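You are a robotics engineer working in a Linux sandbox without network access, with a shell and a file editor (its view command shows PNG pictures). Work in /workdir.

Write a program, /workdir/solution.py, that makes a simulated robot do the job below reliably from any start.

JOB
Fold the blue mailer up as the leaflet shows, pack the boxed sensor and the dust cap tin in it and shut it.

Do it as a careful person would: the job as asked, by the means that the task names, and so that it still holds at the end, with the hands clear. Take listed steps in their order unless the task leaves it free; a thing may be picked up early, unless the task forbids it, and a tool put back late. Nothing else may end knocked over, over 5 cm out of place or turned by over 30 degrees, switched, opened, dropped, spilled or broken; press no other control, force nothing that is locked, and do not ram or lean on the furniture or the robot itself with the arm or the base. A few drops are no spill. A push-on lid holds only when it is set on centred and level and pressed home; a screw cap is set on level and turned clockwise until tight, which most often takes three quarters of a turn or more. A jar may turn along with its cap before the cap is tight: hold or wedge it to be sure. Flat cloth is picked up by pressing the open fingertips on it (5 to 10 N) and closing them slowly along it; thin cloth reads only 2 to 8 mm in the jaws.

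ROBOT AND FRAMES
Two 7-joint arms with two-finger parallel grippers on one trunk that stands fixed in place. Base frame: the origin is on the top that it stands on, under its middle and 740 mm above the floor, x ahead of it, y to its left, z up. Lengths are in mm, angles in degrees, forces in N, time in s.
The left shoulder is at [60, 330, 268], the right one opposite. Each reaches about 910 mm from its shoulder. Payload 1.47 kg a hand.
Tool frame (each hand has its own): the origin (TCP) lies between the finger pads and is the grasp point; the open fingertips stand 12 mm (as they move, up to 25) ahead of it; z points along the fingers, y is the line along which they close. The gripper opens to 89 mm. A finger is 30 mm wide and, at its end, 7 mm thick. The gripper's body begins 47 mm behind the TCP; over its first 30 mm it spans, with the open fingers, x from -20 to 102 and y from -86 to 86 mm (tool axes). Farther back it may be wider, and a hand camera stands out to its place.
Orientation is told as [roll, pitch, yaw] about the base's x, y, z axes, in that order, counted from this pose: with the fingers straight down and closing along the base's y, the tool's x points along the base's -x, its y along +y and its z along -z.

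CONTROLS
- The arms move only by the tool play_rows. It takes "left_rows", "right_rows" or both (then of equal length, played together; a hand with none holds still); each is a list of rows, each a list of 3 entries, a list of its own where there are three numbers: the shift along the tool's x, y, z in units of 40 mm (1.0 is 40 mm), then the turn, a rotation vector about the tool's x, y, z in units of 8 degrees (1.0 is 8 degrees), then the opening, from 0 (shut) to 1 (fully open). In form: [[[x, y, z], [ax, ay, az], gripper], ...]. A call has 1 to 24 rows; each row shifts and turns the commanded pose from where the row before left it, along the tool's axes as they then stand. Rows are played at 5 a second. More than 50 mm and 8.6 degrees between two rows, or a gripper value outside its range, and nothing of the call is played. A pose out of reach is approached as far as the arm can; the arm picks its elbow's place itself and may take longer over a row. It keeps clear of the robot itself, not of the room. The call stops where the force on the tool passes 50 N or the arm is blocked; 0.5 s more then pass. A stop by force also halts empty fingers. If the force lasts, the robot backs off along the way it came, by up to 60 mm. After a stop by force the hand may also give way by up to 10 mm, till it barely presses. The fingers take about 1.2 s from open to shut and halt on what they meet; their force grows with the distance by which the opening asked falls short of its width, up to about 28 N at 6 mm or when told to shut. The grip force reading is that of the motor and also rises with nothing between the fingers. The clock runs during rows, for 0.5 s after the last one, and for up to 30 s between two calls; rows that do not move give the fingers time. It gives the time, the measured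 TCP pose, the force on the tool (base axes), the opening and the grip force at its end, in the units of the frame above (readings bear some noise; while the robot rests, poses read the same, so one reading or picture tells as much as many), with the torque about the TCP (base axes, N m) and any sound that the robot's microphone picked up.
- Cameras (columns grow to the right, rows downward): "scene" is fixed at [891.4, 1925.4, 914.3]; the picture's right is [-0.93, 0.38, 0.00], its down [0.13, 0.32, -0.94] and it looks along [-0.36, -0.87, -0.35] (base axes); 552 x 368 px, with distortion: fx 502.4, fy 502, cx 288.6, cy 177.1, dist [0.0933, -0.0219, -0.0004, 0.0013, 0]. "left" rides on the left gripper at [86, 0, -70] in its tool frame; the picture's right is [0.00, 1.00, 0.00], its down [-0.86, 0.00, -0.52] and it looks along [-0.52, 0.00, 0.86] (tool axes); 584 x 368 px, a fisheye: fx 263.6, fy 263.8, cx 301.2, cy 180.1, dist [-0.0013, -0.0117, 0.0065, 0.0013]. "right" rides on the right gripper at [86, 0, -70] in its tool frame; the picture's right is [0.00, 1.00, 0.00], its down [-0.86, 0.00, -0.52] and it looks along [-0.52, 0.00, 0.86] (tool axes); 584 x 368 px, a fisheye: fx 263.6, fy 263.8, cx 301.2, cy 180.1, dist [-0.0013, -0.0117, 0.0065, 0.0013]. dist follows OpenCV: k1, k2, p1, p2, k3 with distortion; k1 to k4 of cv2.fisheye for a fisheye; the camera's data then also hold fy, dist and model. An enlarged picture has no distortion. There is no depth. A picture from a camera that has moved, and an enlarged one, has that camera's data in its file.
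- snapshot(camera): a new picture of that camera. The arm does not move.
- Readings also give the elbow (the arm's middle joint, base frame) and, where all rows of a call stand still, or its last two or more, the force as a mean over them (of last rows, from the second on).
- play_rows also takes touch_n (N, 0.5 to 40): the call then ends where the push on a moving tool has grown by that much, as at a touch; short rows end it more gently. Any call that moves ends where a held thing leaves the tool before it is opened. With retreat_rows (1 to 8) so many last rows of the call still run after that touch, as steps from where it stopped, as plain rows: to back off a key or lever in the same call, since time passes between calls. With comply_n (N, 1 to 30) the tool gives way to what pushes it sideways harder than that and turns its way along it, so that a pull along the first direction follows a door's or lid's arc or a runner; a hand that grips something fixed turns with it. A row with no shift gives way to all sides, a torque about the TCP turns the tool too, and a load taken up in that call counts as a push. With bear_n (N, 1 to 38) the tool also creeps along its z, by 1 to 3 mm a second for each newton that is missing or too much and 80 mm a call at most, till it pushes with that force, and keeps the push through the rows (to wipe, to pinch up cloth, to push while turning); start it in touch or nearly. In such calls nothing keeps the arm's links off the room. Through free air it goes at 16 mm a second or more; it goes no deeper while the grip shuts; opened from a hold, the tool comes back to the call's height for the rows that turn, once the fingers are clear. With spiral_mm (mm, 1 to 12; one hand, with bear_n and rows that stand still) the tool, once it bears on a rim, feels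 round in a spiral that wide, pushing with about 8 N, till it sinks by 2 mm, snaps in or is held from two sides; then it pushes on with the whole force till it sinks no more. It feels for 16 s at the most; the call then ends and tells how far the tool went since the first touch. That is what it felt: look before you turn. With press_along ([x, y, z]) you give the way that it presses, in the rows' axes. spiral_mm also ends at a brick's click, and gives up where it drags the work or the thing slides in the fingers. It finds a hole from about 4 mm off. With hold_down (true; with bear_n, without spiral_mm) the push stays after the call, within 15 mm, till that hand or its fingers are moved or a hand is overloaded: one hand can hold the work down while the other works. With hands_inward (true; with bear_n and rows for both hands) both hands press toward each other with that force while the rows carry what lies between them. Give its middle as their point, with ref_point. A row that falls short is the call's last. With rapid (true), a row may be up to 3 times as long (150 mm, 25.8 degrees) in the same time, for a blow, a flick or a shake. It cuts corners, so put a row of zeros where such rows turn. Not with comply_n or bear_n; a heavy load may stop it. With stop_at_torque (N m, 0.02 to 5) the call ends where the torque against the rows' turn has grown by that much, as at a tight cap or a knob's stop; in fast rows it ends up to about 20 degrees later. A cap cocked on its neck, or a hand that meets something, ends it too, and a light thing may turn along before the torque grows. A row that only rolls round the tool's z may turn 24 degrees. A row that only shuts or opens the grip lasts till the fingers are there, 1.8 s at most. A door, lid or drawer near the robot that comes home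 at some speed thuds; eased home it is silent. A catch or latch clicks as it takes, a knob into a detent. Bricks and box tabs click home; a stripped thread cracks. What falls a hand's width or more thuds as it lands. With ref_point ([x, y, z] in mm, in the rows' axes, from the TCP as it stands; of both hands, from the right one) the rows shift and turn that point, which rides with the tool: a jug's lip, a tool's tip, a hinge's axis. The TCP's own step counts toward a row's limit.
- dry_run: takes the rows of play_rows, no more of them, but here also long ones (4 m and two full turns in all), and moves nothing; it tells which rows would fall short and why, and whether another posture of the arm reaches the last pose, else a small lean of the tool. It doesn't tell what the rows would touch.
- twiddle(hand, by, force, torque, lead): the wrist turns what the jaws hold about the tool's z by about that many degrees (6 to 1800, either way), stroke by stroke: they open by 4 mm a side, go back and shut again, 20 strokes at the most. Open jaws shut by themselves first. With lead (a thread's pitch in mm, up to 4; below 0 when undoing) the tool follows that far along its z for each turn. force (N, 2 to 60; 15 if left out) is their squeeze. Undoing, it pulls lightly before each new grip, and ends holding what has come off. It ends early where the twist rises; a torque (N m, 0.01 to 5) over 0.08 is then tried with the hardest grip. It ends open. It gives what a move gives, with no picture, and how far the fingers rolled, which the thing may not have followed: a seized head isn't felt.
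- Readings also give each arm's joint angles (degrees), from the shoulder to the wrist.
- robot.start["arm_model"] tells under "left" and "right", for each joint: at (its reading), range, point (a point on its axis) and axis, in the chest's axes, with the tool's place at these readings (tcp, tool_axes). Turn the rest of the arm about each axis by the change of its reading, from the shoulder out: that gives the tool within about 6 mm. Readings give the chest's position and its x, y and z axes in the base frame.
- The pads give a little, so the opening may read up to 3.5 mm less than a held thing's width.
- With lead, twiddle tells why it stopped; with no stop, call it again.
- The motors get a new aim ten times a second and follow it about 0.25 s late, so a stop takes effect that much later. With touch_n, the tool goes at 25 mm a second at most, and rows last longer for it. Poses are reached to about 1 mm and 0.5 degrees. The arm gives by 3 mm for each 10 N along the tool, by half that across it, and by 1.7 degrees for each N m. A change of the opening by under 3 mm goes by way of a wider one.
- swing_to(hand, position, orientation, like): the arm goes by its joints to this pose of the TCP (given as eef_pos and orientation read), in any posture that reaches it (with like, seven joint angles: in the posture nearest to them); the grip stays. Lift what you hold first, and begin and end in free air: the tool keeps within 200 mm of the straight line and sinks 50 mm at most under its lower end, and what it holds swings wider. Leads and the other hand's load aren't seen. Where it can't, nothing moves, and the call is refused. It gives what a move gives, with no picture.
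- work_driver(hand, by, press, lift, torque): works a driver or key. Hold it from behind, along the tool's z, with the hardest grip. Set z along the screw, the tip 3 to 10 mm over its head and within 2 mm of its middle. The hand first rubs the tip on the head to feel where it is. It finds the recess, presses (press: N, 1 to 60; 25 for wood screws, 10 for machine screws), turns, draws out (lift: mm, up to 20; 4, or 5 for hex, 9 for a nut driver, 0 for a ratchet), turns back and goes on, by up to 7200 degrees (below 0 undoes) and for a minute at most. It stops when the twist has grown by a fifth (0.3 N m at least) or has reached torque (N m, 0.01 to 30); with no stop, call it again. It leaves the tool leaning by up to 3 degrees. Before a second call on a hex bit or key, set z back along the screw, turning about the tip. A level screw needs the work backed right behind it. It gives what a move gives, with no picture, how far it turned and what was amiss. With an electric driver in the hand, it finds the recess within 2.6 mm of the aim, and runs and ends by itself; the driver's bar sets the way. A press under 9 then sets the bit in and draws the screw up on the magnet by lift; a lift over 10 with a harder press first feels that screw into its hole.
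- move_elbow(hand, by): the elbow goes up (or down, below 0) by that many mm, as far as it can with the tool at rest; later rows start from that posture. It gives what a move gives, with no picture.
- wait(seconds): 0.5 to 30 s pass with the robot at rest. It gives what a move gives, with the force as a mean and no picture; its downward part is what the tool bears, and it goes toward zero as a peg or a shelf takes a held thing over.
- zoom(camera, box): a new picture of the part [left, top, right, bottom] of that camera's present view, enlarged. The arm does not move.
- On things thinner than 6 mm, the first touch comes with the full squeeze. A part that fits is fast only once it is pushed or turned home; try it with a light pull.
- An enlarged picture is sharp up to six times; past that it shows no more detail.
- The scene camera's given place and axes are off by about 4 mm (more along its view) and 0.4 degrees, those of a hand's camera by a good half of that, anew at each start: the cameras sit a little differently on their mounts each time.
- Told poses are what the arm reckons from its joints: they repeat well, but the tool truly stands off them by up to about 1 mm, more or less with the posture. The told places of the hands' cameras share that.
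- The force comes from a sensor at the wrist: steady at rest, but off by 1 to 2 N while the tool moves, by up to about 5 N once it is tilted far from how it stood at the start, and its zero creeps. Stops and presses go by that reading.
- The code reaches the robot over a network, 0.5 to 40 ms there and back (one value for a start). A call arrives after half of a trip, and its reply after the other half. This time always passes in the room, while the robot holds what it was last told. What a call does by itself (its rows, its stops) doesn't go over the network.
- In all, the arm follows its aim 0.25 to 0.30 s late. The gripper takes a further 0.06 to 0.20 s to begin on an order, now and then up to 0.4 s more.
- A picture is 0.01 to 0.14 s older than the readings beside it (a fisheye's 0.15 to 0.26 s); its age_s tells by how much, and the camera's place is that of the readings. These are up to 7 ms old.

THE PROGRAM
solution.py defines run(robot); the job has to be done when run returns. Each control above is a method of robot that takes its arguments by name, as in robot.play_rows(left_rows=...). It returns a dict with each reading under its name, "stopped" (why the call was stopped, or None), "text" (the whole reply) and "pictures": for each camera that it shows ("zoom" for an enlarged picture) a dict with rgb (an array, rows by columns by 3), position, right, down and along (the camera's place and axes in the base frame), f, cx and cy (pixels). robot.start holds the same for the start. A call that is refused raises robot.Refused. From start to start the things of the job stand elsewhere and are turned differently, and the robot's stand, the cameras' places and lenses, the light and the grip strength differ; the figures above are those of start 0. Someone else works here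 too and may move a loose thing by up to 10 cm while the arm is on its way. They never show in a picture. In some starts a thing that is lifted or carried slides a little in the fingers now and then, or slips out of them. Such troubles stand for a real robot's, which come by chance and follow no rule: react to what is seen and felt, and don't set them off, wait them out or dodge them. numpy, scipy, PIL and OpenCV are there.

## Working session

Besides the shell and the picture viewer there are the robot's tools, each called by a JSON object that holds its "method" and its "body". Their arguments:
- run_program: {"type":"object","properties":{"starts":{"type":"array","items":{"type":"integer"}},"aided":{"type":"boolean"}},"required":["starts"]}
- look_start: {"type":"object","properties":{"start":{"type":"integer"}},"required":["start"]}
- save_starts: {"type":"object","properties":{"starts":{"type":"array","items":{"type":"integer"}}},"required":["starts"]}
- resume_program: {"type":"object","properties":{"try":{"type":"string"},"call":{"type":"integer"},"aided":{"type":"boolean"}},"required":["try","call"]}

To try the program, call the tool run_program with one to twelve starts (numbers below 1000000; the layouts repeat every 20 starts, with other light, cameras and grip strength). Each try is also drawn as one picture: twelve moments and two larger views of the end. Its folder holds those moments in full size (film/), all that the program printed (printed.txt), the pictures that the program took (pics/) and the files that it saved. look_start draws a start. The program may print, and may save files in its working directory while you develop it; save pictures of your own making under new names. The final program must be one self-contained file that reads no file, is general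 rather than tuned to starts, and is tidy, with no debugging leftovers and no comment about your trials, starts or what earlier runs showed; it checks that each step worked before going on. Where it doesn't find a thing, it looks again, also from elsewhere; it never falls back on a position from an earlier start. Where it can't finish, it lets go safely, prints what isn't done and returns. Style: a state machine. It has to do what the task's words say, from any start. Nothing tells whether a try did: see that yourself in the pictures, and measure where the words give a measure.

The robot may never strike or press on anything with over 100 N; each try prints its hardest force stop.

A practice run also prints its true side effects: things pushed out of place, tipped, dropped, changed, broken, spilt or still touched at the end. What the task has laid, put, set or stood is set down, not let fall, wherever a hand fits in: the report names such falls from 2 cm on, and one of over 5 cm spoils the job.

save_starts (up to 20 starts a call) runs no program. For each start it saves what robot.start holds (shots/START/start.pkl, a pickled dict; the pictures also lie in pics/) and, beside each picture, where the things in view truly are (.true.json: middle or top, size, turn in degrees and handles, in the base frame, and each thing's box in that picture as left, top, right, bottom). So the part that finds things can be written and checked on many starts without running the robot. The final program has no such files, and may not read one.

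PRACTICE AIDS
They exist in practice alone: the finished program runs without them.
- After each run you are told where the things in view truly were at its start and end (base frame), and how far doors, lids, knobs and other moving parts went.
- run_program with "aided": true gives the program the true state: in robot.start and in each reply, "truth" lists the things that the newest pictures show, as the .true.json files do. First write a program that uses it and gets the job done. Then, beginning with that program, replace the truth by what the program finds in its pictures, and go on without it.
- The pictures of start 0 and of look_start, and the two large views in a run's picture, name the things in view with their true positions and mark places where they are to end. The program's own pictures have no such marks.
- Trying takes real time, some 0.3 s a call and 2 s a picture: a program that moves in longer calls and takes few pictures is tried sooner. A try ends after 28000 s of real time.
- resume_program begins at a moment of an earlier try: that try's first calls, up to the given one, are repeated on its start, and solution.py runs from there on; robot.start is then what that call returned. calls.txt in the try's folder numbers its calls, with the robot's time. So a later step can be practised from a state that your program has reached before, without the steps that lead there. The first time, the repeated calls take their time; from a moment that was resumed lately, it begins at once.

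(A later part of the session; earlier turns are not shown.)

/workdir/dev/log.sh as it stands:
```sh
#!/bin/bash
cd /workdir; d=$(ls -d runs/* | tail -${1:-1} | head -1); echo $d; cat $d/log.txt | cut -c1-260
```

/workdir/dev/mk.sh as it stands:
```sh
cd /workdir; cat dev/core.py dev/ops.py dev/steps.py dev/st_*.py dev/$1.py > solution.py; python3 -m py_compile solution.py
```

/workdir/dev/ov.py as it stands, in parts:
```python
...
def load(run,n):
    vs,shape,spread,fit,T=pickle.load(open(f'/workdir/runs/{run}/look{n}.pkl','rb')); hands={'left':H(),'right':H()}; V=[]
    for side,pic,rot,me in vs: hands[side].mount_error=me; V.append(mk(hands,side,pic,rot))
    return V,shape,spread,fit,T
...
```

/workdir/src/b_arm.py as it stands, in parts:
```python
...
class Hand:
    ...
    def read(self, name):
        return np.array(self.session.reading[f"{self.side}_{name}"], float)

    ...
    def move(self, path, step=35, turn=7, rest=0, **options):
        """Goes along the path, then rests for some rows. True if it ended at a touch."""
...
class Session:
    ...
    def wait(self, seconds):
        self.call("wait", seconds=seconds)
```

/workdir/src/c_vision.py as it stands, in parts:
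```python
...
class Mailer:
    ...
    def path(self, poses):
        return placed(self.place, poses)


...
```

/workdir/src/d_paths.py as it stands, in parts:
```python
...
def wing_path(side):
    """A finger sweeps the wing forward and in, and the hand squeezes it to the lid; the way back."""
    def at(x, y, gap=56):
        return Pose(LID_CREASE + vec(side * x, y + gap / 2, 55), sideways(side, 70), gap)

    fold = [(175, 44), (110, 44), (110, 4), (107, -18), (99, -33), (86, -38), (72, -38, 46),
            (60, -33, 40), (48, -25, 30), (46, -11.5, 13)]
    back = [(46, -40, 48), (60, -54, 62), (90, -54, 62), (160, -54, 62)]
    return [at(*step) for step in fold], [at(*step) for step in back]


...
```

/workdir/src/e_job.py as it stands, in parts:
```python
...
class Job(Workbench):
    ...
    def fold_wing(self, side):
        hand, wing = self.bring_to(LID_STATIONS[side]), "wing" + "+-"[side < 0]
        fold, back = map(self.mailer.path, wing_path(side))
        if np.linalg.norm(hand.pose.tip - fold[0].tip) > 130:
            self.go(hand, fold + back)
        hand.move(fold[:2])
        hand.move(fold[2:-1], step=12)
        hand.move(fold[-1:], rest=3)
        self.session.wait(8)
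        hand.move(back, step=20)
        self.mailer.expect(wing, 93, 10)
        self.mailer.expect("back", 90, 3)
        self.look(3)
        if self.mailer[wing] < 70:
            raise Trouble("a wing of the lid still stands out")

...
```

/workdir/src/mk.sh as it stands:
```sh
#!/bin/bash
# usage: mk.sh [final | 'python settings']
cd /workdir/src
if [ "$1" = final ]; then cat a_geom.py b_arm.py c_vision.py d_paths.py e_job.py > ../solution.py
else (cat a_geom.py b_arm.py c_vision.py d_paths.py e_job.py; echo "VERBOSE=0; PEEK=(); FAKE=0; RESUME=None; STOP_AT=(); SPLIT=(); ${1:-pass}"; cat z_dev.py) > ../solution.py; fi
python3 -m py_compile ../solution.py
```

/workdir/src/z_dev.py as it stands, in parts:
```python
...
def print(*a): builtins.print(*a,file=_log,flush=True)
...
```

{"method": "resume_program", "body": {"try": "036_start7", "call": 171, "aided": true}}

```text
start 7: the program ran to its end; ended at 414 s after 116 calls; force stops 0; side effects: mailer front is still touched; picture: runs/038_start7/film.png
truly, at the start (base frame, mm): blue mailer middle [326.0, 239.0, 2.0], turned 129.0 degrees; boxed sensor middle [319.0, -157.0, 10.0], turned 97.0 degrees; blue mailer inside top [322.0, 236.0, 3.0], turned 129.0 degrees; dust cap tin middle [347.0, 10.0, 9.0], turned -101.0 degrees; blue mailer right front ear middle [322.0, 375.0, 2.0], turned to -0.0 degrees (shut 90.0, open 0.0); blue mailer front wall middle [391.0, 291.0, 2.0], turned to 0.0 degrees (shut 90.0, open 0.0); blue mailer left inner wall middle [442.0, 94.0, 2.0], turned to 0.0 degrees (shut 90.0, open 0.0); blue mailer right outer wall middle [251.0, 332.0, 2.0], turned to -0.0 degrees (shut 90.0, open 0.0); blue mailer right wall top middle [230.0, 358.0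, 2.0], turned to 0.0 degrees (shut 90.0, open 0.0); blue mailer left front ear middle [458.0, 206.0, 2.0], turned to -0.0 degrees (shut 90.0, open 0.0); blue mailer left wall top middle [421.0, 120.0, 2.0], turned to -0.0 degrees (shut 90.0, open 0.0); blue mailer right inner wall middle [209.0, 384.0, 2.0], turned to 0.0 degrees (shut 90.0, open 0.0); blue mailer left back ear middle [329.0, 103.0, 2.0], turned to 0.0 degrees (shut 90.0, open 0.0); blue mailer left outer wall middle [400.0, 146.0, 2.0], turned to -0.0 degrees (shut 90.0, open 0.0); blue mailer left lid wing middle [258.0, 57.0, 2.0], turned to 0.0 degrees (shut 90.0, open 0.0); blue mailer right back ear middle [193.0, 272.0, 2.0], turned to 0.0 degrees (shut 90.0, open 0.0)
truly, at the end (base frame, mm): blue mailer middle [261.0, -29.0, 2.0], turned 70.0 degrees; boxed sensor middle [294.0, -279.0, 10.0], turned 0.0 degrees; blue mailer inside top [257.0, -28.0, 3.0], turned 70.0 degrees; dust cap tin middle [288.0, -372.0, 9.0], turned -100.0 degrees; blue mailer left wall top middle [231.0, -109.0, 63.0], turned to 81.9 degrees (shut 90.0, open 0.0); blue mailer front wall middle [311.0, -48.0, 32.0], turned to 90.0 degrees (shut 90.0, open 0.0); blue mailer left inner wall middle [233.0, -106.0, 34.0], turned to 97.3 degrees (shut 90.0, open 0.0); blue mailer left outer wall middle [230.0, -112.0, 32.0], turned to 89.6 degrees (shut 90.0, open 0.0); blue mailer right lid wing middle [237.0, 85.0, 115.0], turned to 0.8 degrees (shut 90.0, open 0.0); blue mailer right wall top middle [290.0, 51.0, 63.0], turned to 87.5 degrees (shut 90.0, open 0.0); blue mailer left back ear middle [201.0, -98.0, 32.0], turned to 89.4 degrees (shut 90.0, open 0.0); blue mailer lid middle [203.0, -8.0, 114.0], turned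 to 0.6 degrees (shut 90.0, open 0.0); blue mailer tuck flap middle [199.0, -7.0, 193.0], turned to 1.1 degrees (shut 90.0, open 0.0); blue mailer right inner wall middle [289.0, 47.0, 33.0], turned to 91.9 degrees (shut 90.0, open 0.0); blue mailer right outer wall middle [291.0, 54.0, 32.0], turned to 89.5 degrees (shut 90.0, open 0.0); blue mailer back wall middle [208.0, -10.0, 32.0], turned to 85.8 degrees (shut 90.0, open 0.0)
truly, parts that move: blue mailer right front ear turns from 90 (shut) to 0 (open) degrees: -0 at the start, -18.9 to 158.1 on the way, 89.5 at the end; blue mailer front wall turns from 90 (shut) to 0 (open) degrees: 0 at the start, 0 to 144.8 on the way, 90 at the end; blue mailer left inner wall turns from 90 (shut) to 0 (open) degrees: 0 at the start, 0 to 109.7 on the way, 97.3 at the end; blue mailer right outer wall turns from 90 (shut) to 0 (open) degrees: -0 at the start, -0.1 to 90.4 on the way, 89.5 at the end; blue mailer right wall top turns from 90 (shut) to 0 (open) degrees: 0 at the start, -0.7 to 97.3 on the way, 87.5 at the end; blue mailer left front ear turns from 90 (shut) to 0 (open) degrees: -0 at the start, -18.9 to 159.2 on the way, 89.5 at the end; blue mailer left wall top turns from 90 (shut) to 0 (open) degrees: -0 at the start, -0 to 96.5 on the way, 81.9 at the end; blue mailer right inner wall turns from 90 (shut) to 0 (open) degrees: 0 at the start, 0 to 110 on the way, 91.9 at the end
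```

```bash
cd /workdir; sh dev/log.sh 2; sh dev/log.sh 1
```

```text
runs/037_start0
== fold the right wing call347 t487.9 real957
  L1 t489 [257. -30.  70.] err[ 0.4  1.7 -0.1] ag0.86 d0.5 f91/90 b85/83 fe+90/90 be+90/90 o+90/90 t+89/80 i+90/99 w+0/4 fe-90 be-90 o-90 t-88/84 i-90
  L2 t495 [257. -30.  70.] err[ 0.7  2.4 -0.3] ag0.83 d0.7 fe-90/90 o-91/90 i-90/95
  L3 t504 [271. -81.  60.] err[-0.4 -0.6 -0.1] ag0.79 d0.7 be-90/89
  L4 t508 [268. -78.  59.] err[-0.   3.1 -0.5] ag0.79 d0.4 
   <move(fold[:2]) F[ 1.  0. -1.] g56 z117> t516 [271. -80.  60.] f90 b83 fe+90 o+90 t+80 i+99 w+4 fe-90 be-89 o-90 t-84 i-95
   <fold[2:-1], st#0 F[ 0.  2. -1.] g56> t518  b87 be+90 w+15
   <fold[2:-1], st#1 F[ 2.  2. -2.] g56> t519 [271. -80.  59.] tilt2 b91 w+25
   <fold[2:-1], st#2 F[ 3.  2. -2.] g56> t520 [271. -80.  60.] tilt2 w+44
   <fold[2:-1], st#3 F[ 4.  1. -2.] g56> t521 [270. -81.  60.] tilt1 w+68
   <fold[2:-1], st#4 F[ 4.  1. -2.] g47> t522  l3 w+101
   <fold[2:-1], st#5 F[ 3.  0. -1.] g41> t523  l0 w+129
   <fold[2:-1], st#6 F[ 2. -1. -1.] g30> t524 [271. -81.  60.] l-2 w+145
   <move(fold[-1:], rest=3) F[ 2. -0. -0.] g13 z118> t526 [271. -80.  60.] w+164
   <back, step=20)#0 F[ 1.  0. -1.] g48> t536  w+135
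   <back, step=20)#1 F[ 1.  0. -1.] g62> t537  w+106
   <back, step=20)#2 F[ 1.  0. -1.] g62> t538  w+78
   <back, step=20)#3 F[ 1.  0. -1.] g62> t539  
  L5 t540 [270. -80.  60.] err[-0.3  1.2 -0.3] ag0.82 d0.5 b92/91 w+92/79
== fold the tuck flap call401 t540.1 real1153
  L6 t545 [271. -80.  60.] err[-0.2  0.3 -0.1] ag0.79 d0.3 
  L7 t562 [270. -79.  60.] err[ 0.3  1.7 -0.2] ag0.91 d0.3 
  L8 t574 [269.  82. 120.] err[ 1.6 -1.1 -0.4] tilt1 ag0.78 d0.9 w+87/79
  L9 t577 [268.  79. 120.] err[-0.   1.2  0.1] tilt1 ag0.72 d0.9 w+77/79
== fold the left wing call433 t597.6 real1298
   <move(fold[:2]) F[-1.  0. -0.] g56 z117> t600 [269.  80. 120.] b87 l2
   <fold[2:-1], st#0 F[-0.  2. -0.] g56> t602  l6 w-10
   <fold[2:-1], st#1 F[-1.  2. -0.] g56> t603 [269.  79. 121.] tilt1 b90 w-31
   <fold[2:-1], st#2 F[-2.  3. -1.] g56> t604  w-48
   <fold[2:-1], st#3 F[-3.  2. -1.] g57> t605 [268.  80. 120.] tilt1 t55 w-72
   <fold[2:-1], st#4 F[-3.  1. -0.] g47> t606  l4 w-103
   <fold[2:-1], st#5 F[-2.  0.  1.] g40> t607 [268.  80. 120.] l1 w-127
   <fold[2:-1], st#6 F[-2. -0.  0.] g30> t608  l-1 w-143
   <move(fold[-1:], rest=3) F[-2. -0. -0.] g12 z118> t610  w-165
   <back, step=20)#0 F[-0. -0.  0.] g48> t620 [269.  80. 120.] w-131
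   <back, step=20)#1 F[-0.  0.  0.] g62> t621  w-99
   <back, step=20)#2 F[-0.  0.  0.] g62> t622  
   <back, step=20)#3 F[-0.  0.  0.] g62> t623  
  L10 t624 [270.  80. 120.] err[-0.4 -0.8  0.4] ag0.77 d0.5 t52 w-91/98
== shut the lid call463 t624.3 real1385
  L11 t645 [268.  81. 120.] err[ 1.5 -0.2  0.2] ag0.94 d0.6 t51/55
   <move(self.mailer.path([at_hei F[ 1. -1.  0.] g52 z185> t646  
   <self.mailer.pa#0 F[ 0. -0.  1.] g52> t648  l1
   <self.mailer.pa#1 F[ 0. -1.  3.] g50> t650  t76
   <self.mailer.pa#2 F[ 0. -1.  4.] g40> t650  l2 t97
   <self.mailer.pa#3 F[ 1. -2.  4.] g34> t651 [269.  80. 120.] tilt1 t114
   <self.mailer.pa#4 F[ 1. -1.  4.] g34> t653 [268.  79. 120.] l11
   <self.mailer.pa#5 F[ 1. -1.  4.] g34> t654  l18
   <self.mailer.pa#6 F[-1.  1.  4.] g35> t656 [270.  80. 120.] l26 t116 w+83
   <self.mailer.pa#7 F[2. 1. 6.] g34> t658 [271.  79. 120.] tilt2 l30 w+84
   <move([shifted(hand.pose, UP * F[ 0. -1.  0.] g34 z136> t672 [271.  80. 120.] tilt4 l25 t+95
    STOP 672.7 stopped in row 3 (left hand): the held thing left the tool; the comman shut
   <move([shifted(hand.pose, UP * F[ 0. -1. -0.] g33 z257> t674 [264.  76. 121.] l15 t69
  L12 t678 [264.  77. 120.] err[ 1.2 -0.7 -0.7] ag0.73 d0.5 l90 t90/69 t+89/94 w+90/86
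The mailer is folded, packed and shut.
end t 678.5 real 1501
runs/038_start7
== lock the left wall call171 t280.4 real328
   <move(behind) F[-0.  0. -0.] g0 z121> t283 [259.  31. 110.] f90 b77 fe+-7 be+-13 fe-92 be-84
   <move(nudge, step=12, rest=5) F[-0.  1.  0.] g0 z121> t286 [259.  31. 110.] tilt1 b93 l5 w-7
   <move(behind[::-1], step=25) F[-0.  0. -1.] g0 z65> t289 [259.  31. 110.] b88 w-1
   <move(entry[:2]) F[-1.  1. -0.] g0 z7> t290  l1
   <move(entry[2:]) F[-0.  0. -0.] g0 z7> t292 [259.  33. 110.] tilt9 f84 b86 o+4
   <move(rise, step=20) F[-1. -0. -0.] g0 z106> t296 [259.  31. 110.] f90 o+1 be-88 o-80 t-6 i-5
   <move(roll, step=10) F[1. 0. 1.] g36 z28> t300  fe-89 o-89 t-95 i-49
   <move([pose], step=3, turn=1.5 F[ 1.  0. -0.] g38 z20> t302  i-56
   <move([pose], step=3, turn=1.5 F[ 3. -0. -1.] g29 z21> t304 [259.  30. 110.] i-65
   <move([pose], step=3, turn=1.5 F[4. 0. 1.] g23 z22> t305 [260.  29. 110.] be-90 t-84 i-82
   <move([pose], step=3, turn=1.5 F[ 3. -0.  1.] g16 z22> t307  t-73 i-99
   <move([pose], step=3, turn=1.5 F[ 4. -0.  0.] g10 z22> t309 [259.  30. 110.] t-70 i-110
    heard 310.8  click, click
   <press_down(15, rows=8) F[ 3. -0.  7.] g10 z11> t311  t-81 i-99
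   <move([at_height(hand.pose, 80 F[-1. -0. -1.] g36 z77> t314 [258.  31. 110.] i-98
   <move([top], rest=2) F[-1.  0. -0.] g0 z77> t316 [259.  31. 110.] 
   <move([at_height(top, 68)]) F[-0.  0.  0.] g0 z65> t317  
   <press_down(force, rows=8) F[-2.  6. 15.] g0 z64> t319  o-90
   <move([at_height(top, 90)]) F[-1.  1. -0.] g0 z85> t320 [258.  31. 110.] 
   <move([at_height(top, 130)]) F[-0.  0. -0.] g0 z130> t321  
  L1 t322 [259.  28. 109.] err[-2.5  1.  -0.6] ag0.60 d0.4 f92/90 b87/86 fe+-6/-7 be+-13 fe-90 be-90/89 o-94/90 t-90/82 i-90/97
== fold the right ears call215 t321.8 real449
  L2 t326 [260.  32. 110.] err[ 0.4 -0.8  0.4] ag0.57 d0.4 fe-90/90
  L3 t342 [259.  31. 110.] err[-0.   0.1 -0. ] ag0.82 d0.3 be+-11/-13
  L4 t352 [261. -29.  70.] err[-0.2 -0.1 -0.5] ag0.73 d0.4 l-4/1
  L5 t380 [261. -29.  70.] err[-0.1 -0.2 -0. ] ag0.64 d0.4 fe+90/91 be+90/88 o-89/90
== lock the right wall call249 t379.8 real553
   <move(entry[:2]) F[1. 1. 0.] g0 z7> t382 [261. -29.  70.] fe+91
   <move(entry[2:]) F[1. 1. 0.] g0 z7> t384 [261. -30.  70.] tilt6 be+88
   <move(rise, step=20) F[ 1.  1. -0.] g0 z105> t388 [260. -30.  70.] o+81 t+6 i+5
   <move(roll, step=10) F[-2.  0. -0.] g37 z28> t392 [261. -29.  70.] o+89 t+97 i+45
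   <move([pose], step=3, turn=1.5 F[ 1.  0. -0.] g37 z19> t395 [260. -29.  70.] fe+89 be+90 i+57
   <move([pose], step=3, turn=1.5 F[-2. -1.  0.] g30 z20> t396 [261. -28.  70.] i+65
   <move([pose], step=3, turn=1.5 F[-4.  0.  2.] g24 z21> t398 [262. -27.  70.] o+90 t+83 i+82
   <move([pose], step=3, turn=1.5 F[-4.  0.  1.] g16 z21> t399 [262. -28.  70.] t+72 i+100
   <move([pose], step=3, turn=1.5 F[-4. -1. -1.] g9 z21> t401 [261. -28.  70.] t+70 i+110
    heard 403.2  click, click
   <press_down(15, rows=8) F[-3.  0.  7.] g9 z7> t403  t+81 i+99
   <move([at_height(hand.pose, 80 F[ 0.  0. -1.] g36 z77> t407 [261. -29.  70.] 
   <move([top], rest=2) F[ 0.  0. -1.] g0 z77> t408  
   <move([at_height(top, 68)]) F[ 1.  0. -0.] g0 z65> t409  
   <press_down(force, rows=8) F[ 1.  5. 15.] g0 z64> t411  t+88 i+92
   <move([at_height(top, 90)]) F[ 0.  0. -1.] g0 z84> t412  
   <move([at_height(top, 130)]) F[ 0.  0. -1.] g0 z130> t413  
  L6 t414 [260. -29.  70.] err[-0.7  0.6 -0.3] ag0.71 d0.4 o+90/90 t+90/88 i+90/92
== pack the sensor call287 t414.1 real639
end t 414.1 real 639
```

```bash
cd /workdir/src; python3 - <<'E'
p='d_paths.py'; s=open(p).read()
s=s.replace("back = [(46, -40, 48), (60, -54, 62), (90, -54, 62), (160, -54, 62)]","back = [(46, -40, 48), (56, -66, 78), (160, -66, 78)]")
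open(p,'w').write(s)
p='e_job.py'; s=open(p).read()
s=s.replace("""        self.session.wait(8)
        hand.move(back, step=20)""","""        self.session.wait(5)
        hand.move(back, step=20)""")
open(p,'w').write(s)
E
./mk.sh 'TRIES=1; PEEK=("fold_wing","shut"); SPLIT=("catch[2:]",); RESUME=[("036_start0",347),("036_start7",171)]; STOP_AT=("pack the sensor",)'
```

```text
(no output)
```

{"method": "resume_program", "body": {"try": "036_start0", "call": 347, "aided": true}}

```text
start 0: the program ran to its end; ended at 668 s after 132 calls; force stops 0; side effects: none; picture: runs/039_start0/film.png
truly, at the start (base frame, mm): blue mailer middle [199.0, 81.0, 2.0], turned 126.0 degrees; boxed sensor middle [225.0, -218.0, 10.0], turned -41.0 degrees; blue mailer inside top [196.0, 79.0, 3.0], turned 126.0 degrees; dust cap tin middle [240.0, -320.0, 9.0], turned -59.0 degrees; blue mailer left front ear middle [330.0, 42.0, 2.0], turned to -0.0 degrees (shut 90.0, open 0.0); blue mailer left wall top middle [289.0, -42.0, 2.0], turned to 0.0 degrees (shut 90.0, open 0.0); blue mailer left outer wall middle [269.0, -15.0, 2.0], turned to -0.0 degrees (shut 90.0, open 0.0); blue mailer left inner wall middle [309.0, -69.0, 2.0], turned to 0.0 degrees (shut 90.0, open 0.0); blue mailer front wall middle [267.0, 131.0, 2.0], turned to 0.0 degrees (shut 90.0, open 0.0); blue mailer left back ear middle [196.0, -55.0, 2.0], turned to 0.0 degrees (shut 90.0, open 0.0); blue mailer back wall middle [131.0, 32.0, 2.0], turned to -0.0 degrees (shut 90.0, open 0.0); blue mailer right front ear middle [202.0, 218.0, 2.0], turned to -0.0 degrees (shut 90.0, open 0.0); blue mailer right outer wall middle [129.0, 178.0, 2.0], turned to -0.0 degrees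 (shut 90.0, open 0.0); blue mailer left lid wing middle [123.0, -97.0, 2.0], turned to 0.0 degrees (shut 90.0, open 0.0); blue mailer right wall top middle [110.0, 205.0, 2.0], turned to 0.0 degrees (shut 90.0, open 0.0); blue mailer lid middle [65.0, -16.0, 2.0], turned to -0.0 degrees (shut 90.0, open 0.0)
truly, at the end (base frame, mm): blue mailer right wall top middle [223.0, 154.0, 63.0], turned to 79.7 degrees (shut 90.0, open 0.0)
truly, parts that move: blue mailer left front ear turns from 90 (shut) to 0 (open) degrees: -0 at the start, -0 to 89.5 on the way, 89.5 at the end; blue mailer left wall top turns from 90 (shut) to 0 (open) degrees: 0 at the start, 0 to 84.3 on the way, 84.3 at the end; blue mailer left outer wall turns from 90 (shut) to 0 (open) degrees: -0 at the start, -0 to 89.6 on the way, 89.6 at the end; blue mailer left inner wall turns from 90 (shut) to 0 (open) degrees: 0 at the start, 0 to 95.1 on the way, 95 at the end; blue mailer front wall turns from 90 (shut) to 0 (open) degrees: 0 at the start, 0 to 91.3 on the way, 89.1 at the end; blue mailer left back ear turns from 90 (shut) to 0 (open) degrees: 0 at the start, 0 to 89.5 on the way, 89.5 at the end; blue mailer back wall turns from 90 (shut) to 0 (open) degrees: -0 at the start, -0 to 91.3 on the way, 91.2 at the end; blue mailer right front ear turns from 90 (shut) to 0 (open) degrees: -0 at the start, -0 to 89.5 on the way, 89.5 at the end
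solution.py:1832: UserWarning: Gimbal lock detected. Setting third angle to zero since it is not possible to uniquely determine all angles.
  _travel(h,path,height)
```

```bash
cd /workdir; sh dev/log.sh 1
```

```text
runs/039_start0
== fold the right wing call347 t487.9 real1
  L1 t489 [257. -30.  70.] err[ 0.4  1.7 -0.1] ag0.85 d0.5 f91/90 b85/83 fe+90 be+90 o+90/90 t+89/80 i+90/99 w+0/4 fe-90 be-90 o-90/90 t-88/84 i-90/95
  L2 t496 [257. -29.  70.] err[ 1.1  2.7 -0.2] ag0.83 d0.7 fe+90/90
  L3 t504 [271. -81.  60.] err[ 0.4 -0.5  0.1] ag0.81 d0.8 l-4/-1 be+90/90 fe-90/90 be-90/89
  L4 t508 [268. -79.  60.] err[ 0.6  2.9 -0.1] ag0.80 d0.4 
   <move(fold[:2]) F[ 1.  0. -1.] g56 z116> t516 [270. -81.  60.] f90 b83 fe+90 be+90 o+90 t+80 i+99 w+4 fe-90 o-90 t-84 i-95
   <move(fold[2:-1], step=12) F[ 2. -0. -1.] g30 z117> t520 [270. -81.  61.] l-2 w+145
   <move(fold[-1:], rest=3) F[ 2. -1. -2.] g13 z117> t522  w+163
   <move(back, step=20) F[ 1.  0. -1.] g78 z117> t530 [271. -81.  60.] b91 w+96
  L5 t532 [269. -81.  60.] err[-0.7  1.9  0. ] ag0.80 d0.3 b91/91 l1/-1 w+94/96
== fold the tuck flap call383 t531.5 real135
  L6 t537 [270. -81.  60.] err[-0.2  0.4  0.3] ag0.85 d0.2 
  L7 t553 [268. -81.  60.] err[-0.6  1.6  0.2] ag0.91 d0.3 
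  L8 t564 [270.  83. 120.] err[ 0.3 -1.4 -0.3] tilt1 ag0.82 d0.8 
  L9 t568 [268.  81. 120.] err[-0.6  1.4 -0.2] tilt1 ag0.75 d1.0 
== fold the left wing call414 t587.5 real268
   <move(fold[:2]) F[-0. -0.  0.] g56 z116> t590 [269.  82. 120.] b87 l2
   <move(fold[2:-1], step=12) F[-2. -0.  0.] g30 z118> t594 [268.  82. 119.] b90 l-2 t55 w-142
   <move(fold[-1:], rest=3) F[-1. -0.  0.] g13 z117> t596 [269.  82. 120.] w-162
   <move(back, step=20) F[-0.  0.  0.] g78 z117> t605 [269.  81. 120.] w-93
  L10 t606 [270.  82. 120.] err[ 0.2 -1.1  0.2] ag0.80 d0.4 t51 w-92/93
== shut the lid call426 t605.8 real330
  L11 t626 [268.  83. 120.] err[1.2 0.6 0. ] ag0.94 d0.5 t51/55
   <move(self.mailer.path([at_hei F[ 0. -0.  1.] g52 z185> t628 [269.  82. 120.] 
   <self.mailer.pa#0 F[ 0. -0.  1.] g52> t630  l0
   <self.mailer.pa#1 F[ 1. -1.  3.] g50> t631  l2 t75
   <self.mailer.pa#2 F[ 1. -1.  3.] g41> t632 [268.  81. 120.] t95
   <self.mailer.pa#3 F[ 1. -2.  4.] g33> t634 [268.  81. 120.] tilt1 t114
   <self.mailer.pa#4 F[ 1. -1.  4.] g33> t635 [268.  81. 120.] l10 t115
   <self.mailer.pa#5 F[-0. -0.  4.] g34> t636  l17
   <self.mailer.pa#6 F[ 1. -1.  4.] g34> t638  l27
   <self.mailer.pa#7 F[ 1. -1.  3.] g34> t639  l38
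   <self.mailer.pa#8 F[-0. -0.  1.] g34> t641 [267.  81. 120.] l48
   <self.mailer.pa#9 F[0. 0. 1.] g34> t642 [265.  81. 120.] l57 t113
   <self.mailer.pa#10 F[ 1. -0.  1.] g34> t643 [265.  80. 120.] l65 t112
   <self.mailer.pa#11 F[ 0. -1.  2.] g46> t644 [263.  80. 120.] t106
   <self.mailer.pa#12 F[ 2. -1.  3.] g67> t646 [265.  80. 120.] 
   <self.mailer.pa#13 F[-0. -1.  2.] g66> t646  l74 t102
   <self.mailer.pa#14 F[-1. -1.  3.] g67> t648  l82 t97
   <self.mailer.pa#15 F[ 0. -1.  3.] g67> t649  l91 t88
   <move([shifted(hand.pose, UP * F[ 0. -1.  0.] g66 z70> t662  
   <move([shifted(hand.pose, UP * F[ 0. -1.  0.] g66 z191> t664  
  L12 t668 [265.  81. 120.] err[ 0.3 -0.6 -0.1] ag0.93 d0.5 l90 t90 w+90
The mailer is folded, packed and shut.
end t 668.0 real 454
```

```bash
cd /workdir; python3 - <<'E'
import pickle,glob
from PIL import Image
import numpy as np
fs=sorted(glob.glob('runs/039_start0/film/*')); print(fs[-4:])
im=Image.open('runs/039_start0/film.png'); print(im.size)
im.crop((0,600,1280,1000)).save('/tmp/a.png')
E
python3 - <<'E'
import pickle,sys
sys.path.insert(0,'/workdir')
d=pickle.load(open('/workdir/runs/039_start0/look12.pkl','rb'))
for k,v in d[4].items(): print(k,{a:b for a,b in v.items() if a not in('name','box')})
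E
```

```text
['runs/039_start0/film/08_643s.png', 'runs/039_start0/film/09_645s.png', 'runs/039_start0/film/10_649s.png', 'runs/039_start0/film/11_668s.png']
(1280, 1000)
blue mailer {'centre': [265.0, 80.0, 2.0], 'size': [176.0, 107.0, 3.0], 'yaw': 120.0, 'tilt': 0, 'foot_top_z': [0.0, 3.0]}
boxed sensor {'centre': [285.0, 48.0, 13.0], 'size': [80.0, 52.0, 20.0], 'yaw': 30.0, 'tilt': 0, 'foot_top_z': [3.0, 23.0]}
dust cap tin {'centre': [249.0, 105.0, 12.0], 'size': [50.0, 50.0, 17.0], 'yaw': 16.0, 'tilt': 0, 'foot_top_z': [3.0, 20.0]}
right wall top {'centre': [223.0, 154.0, 63.0], 'moves': 'turns', 'axis': [0.87, 0.5, 0.0], 'pivot': [221.0, 157.0, 63.0], 'now': 79.7, 'shut_open': [90.0, 0.0]}
```

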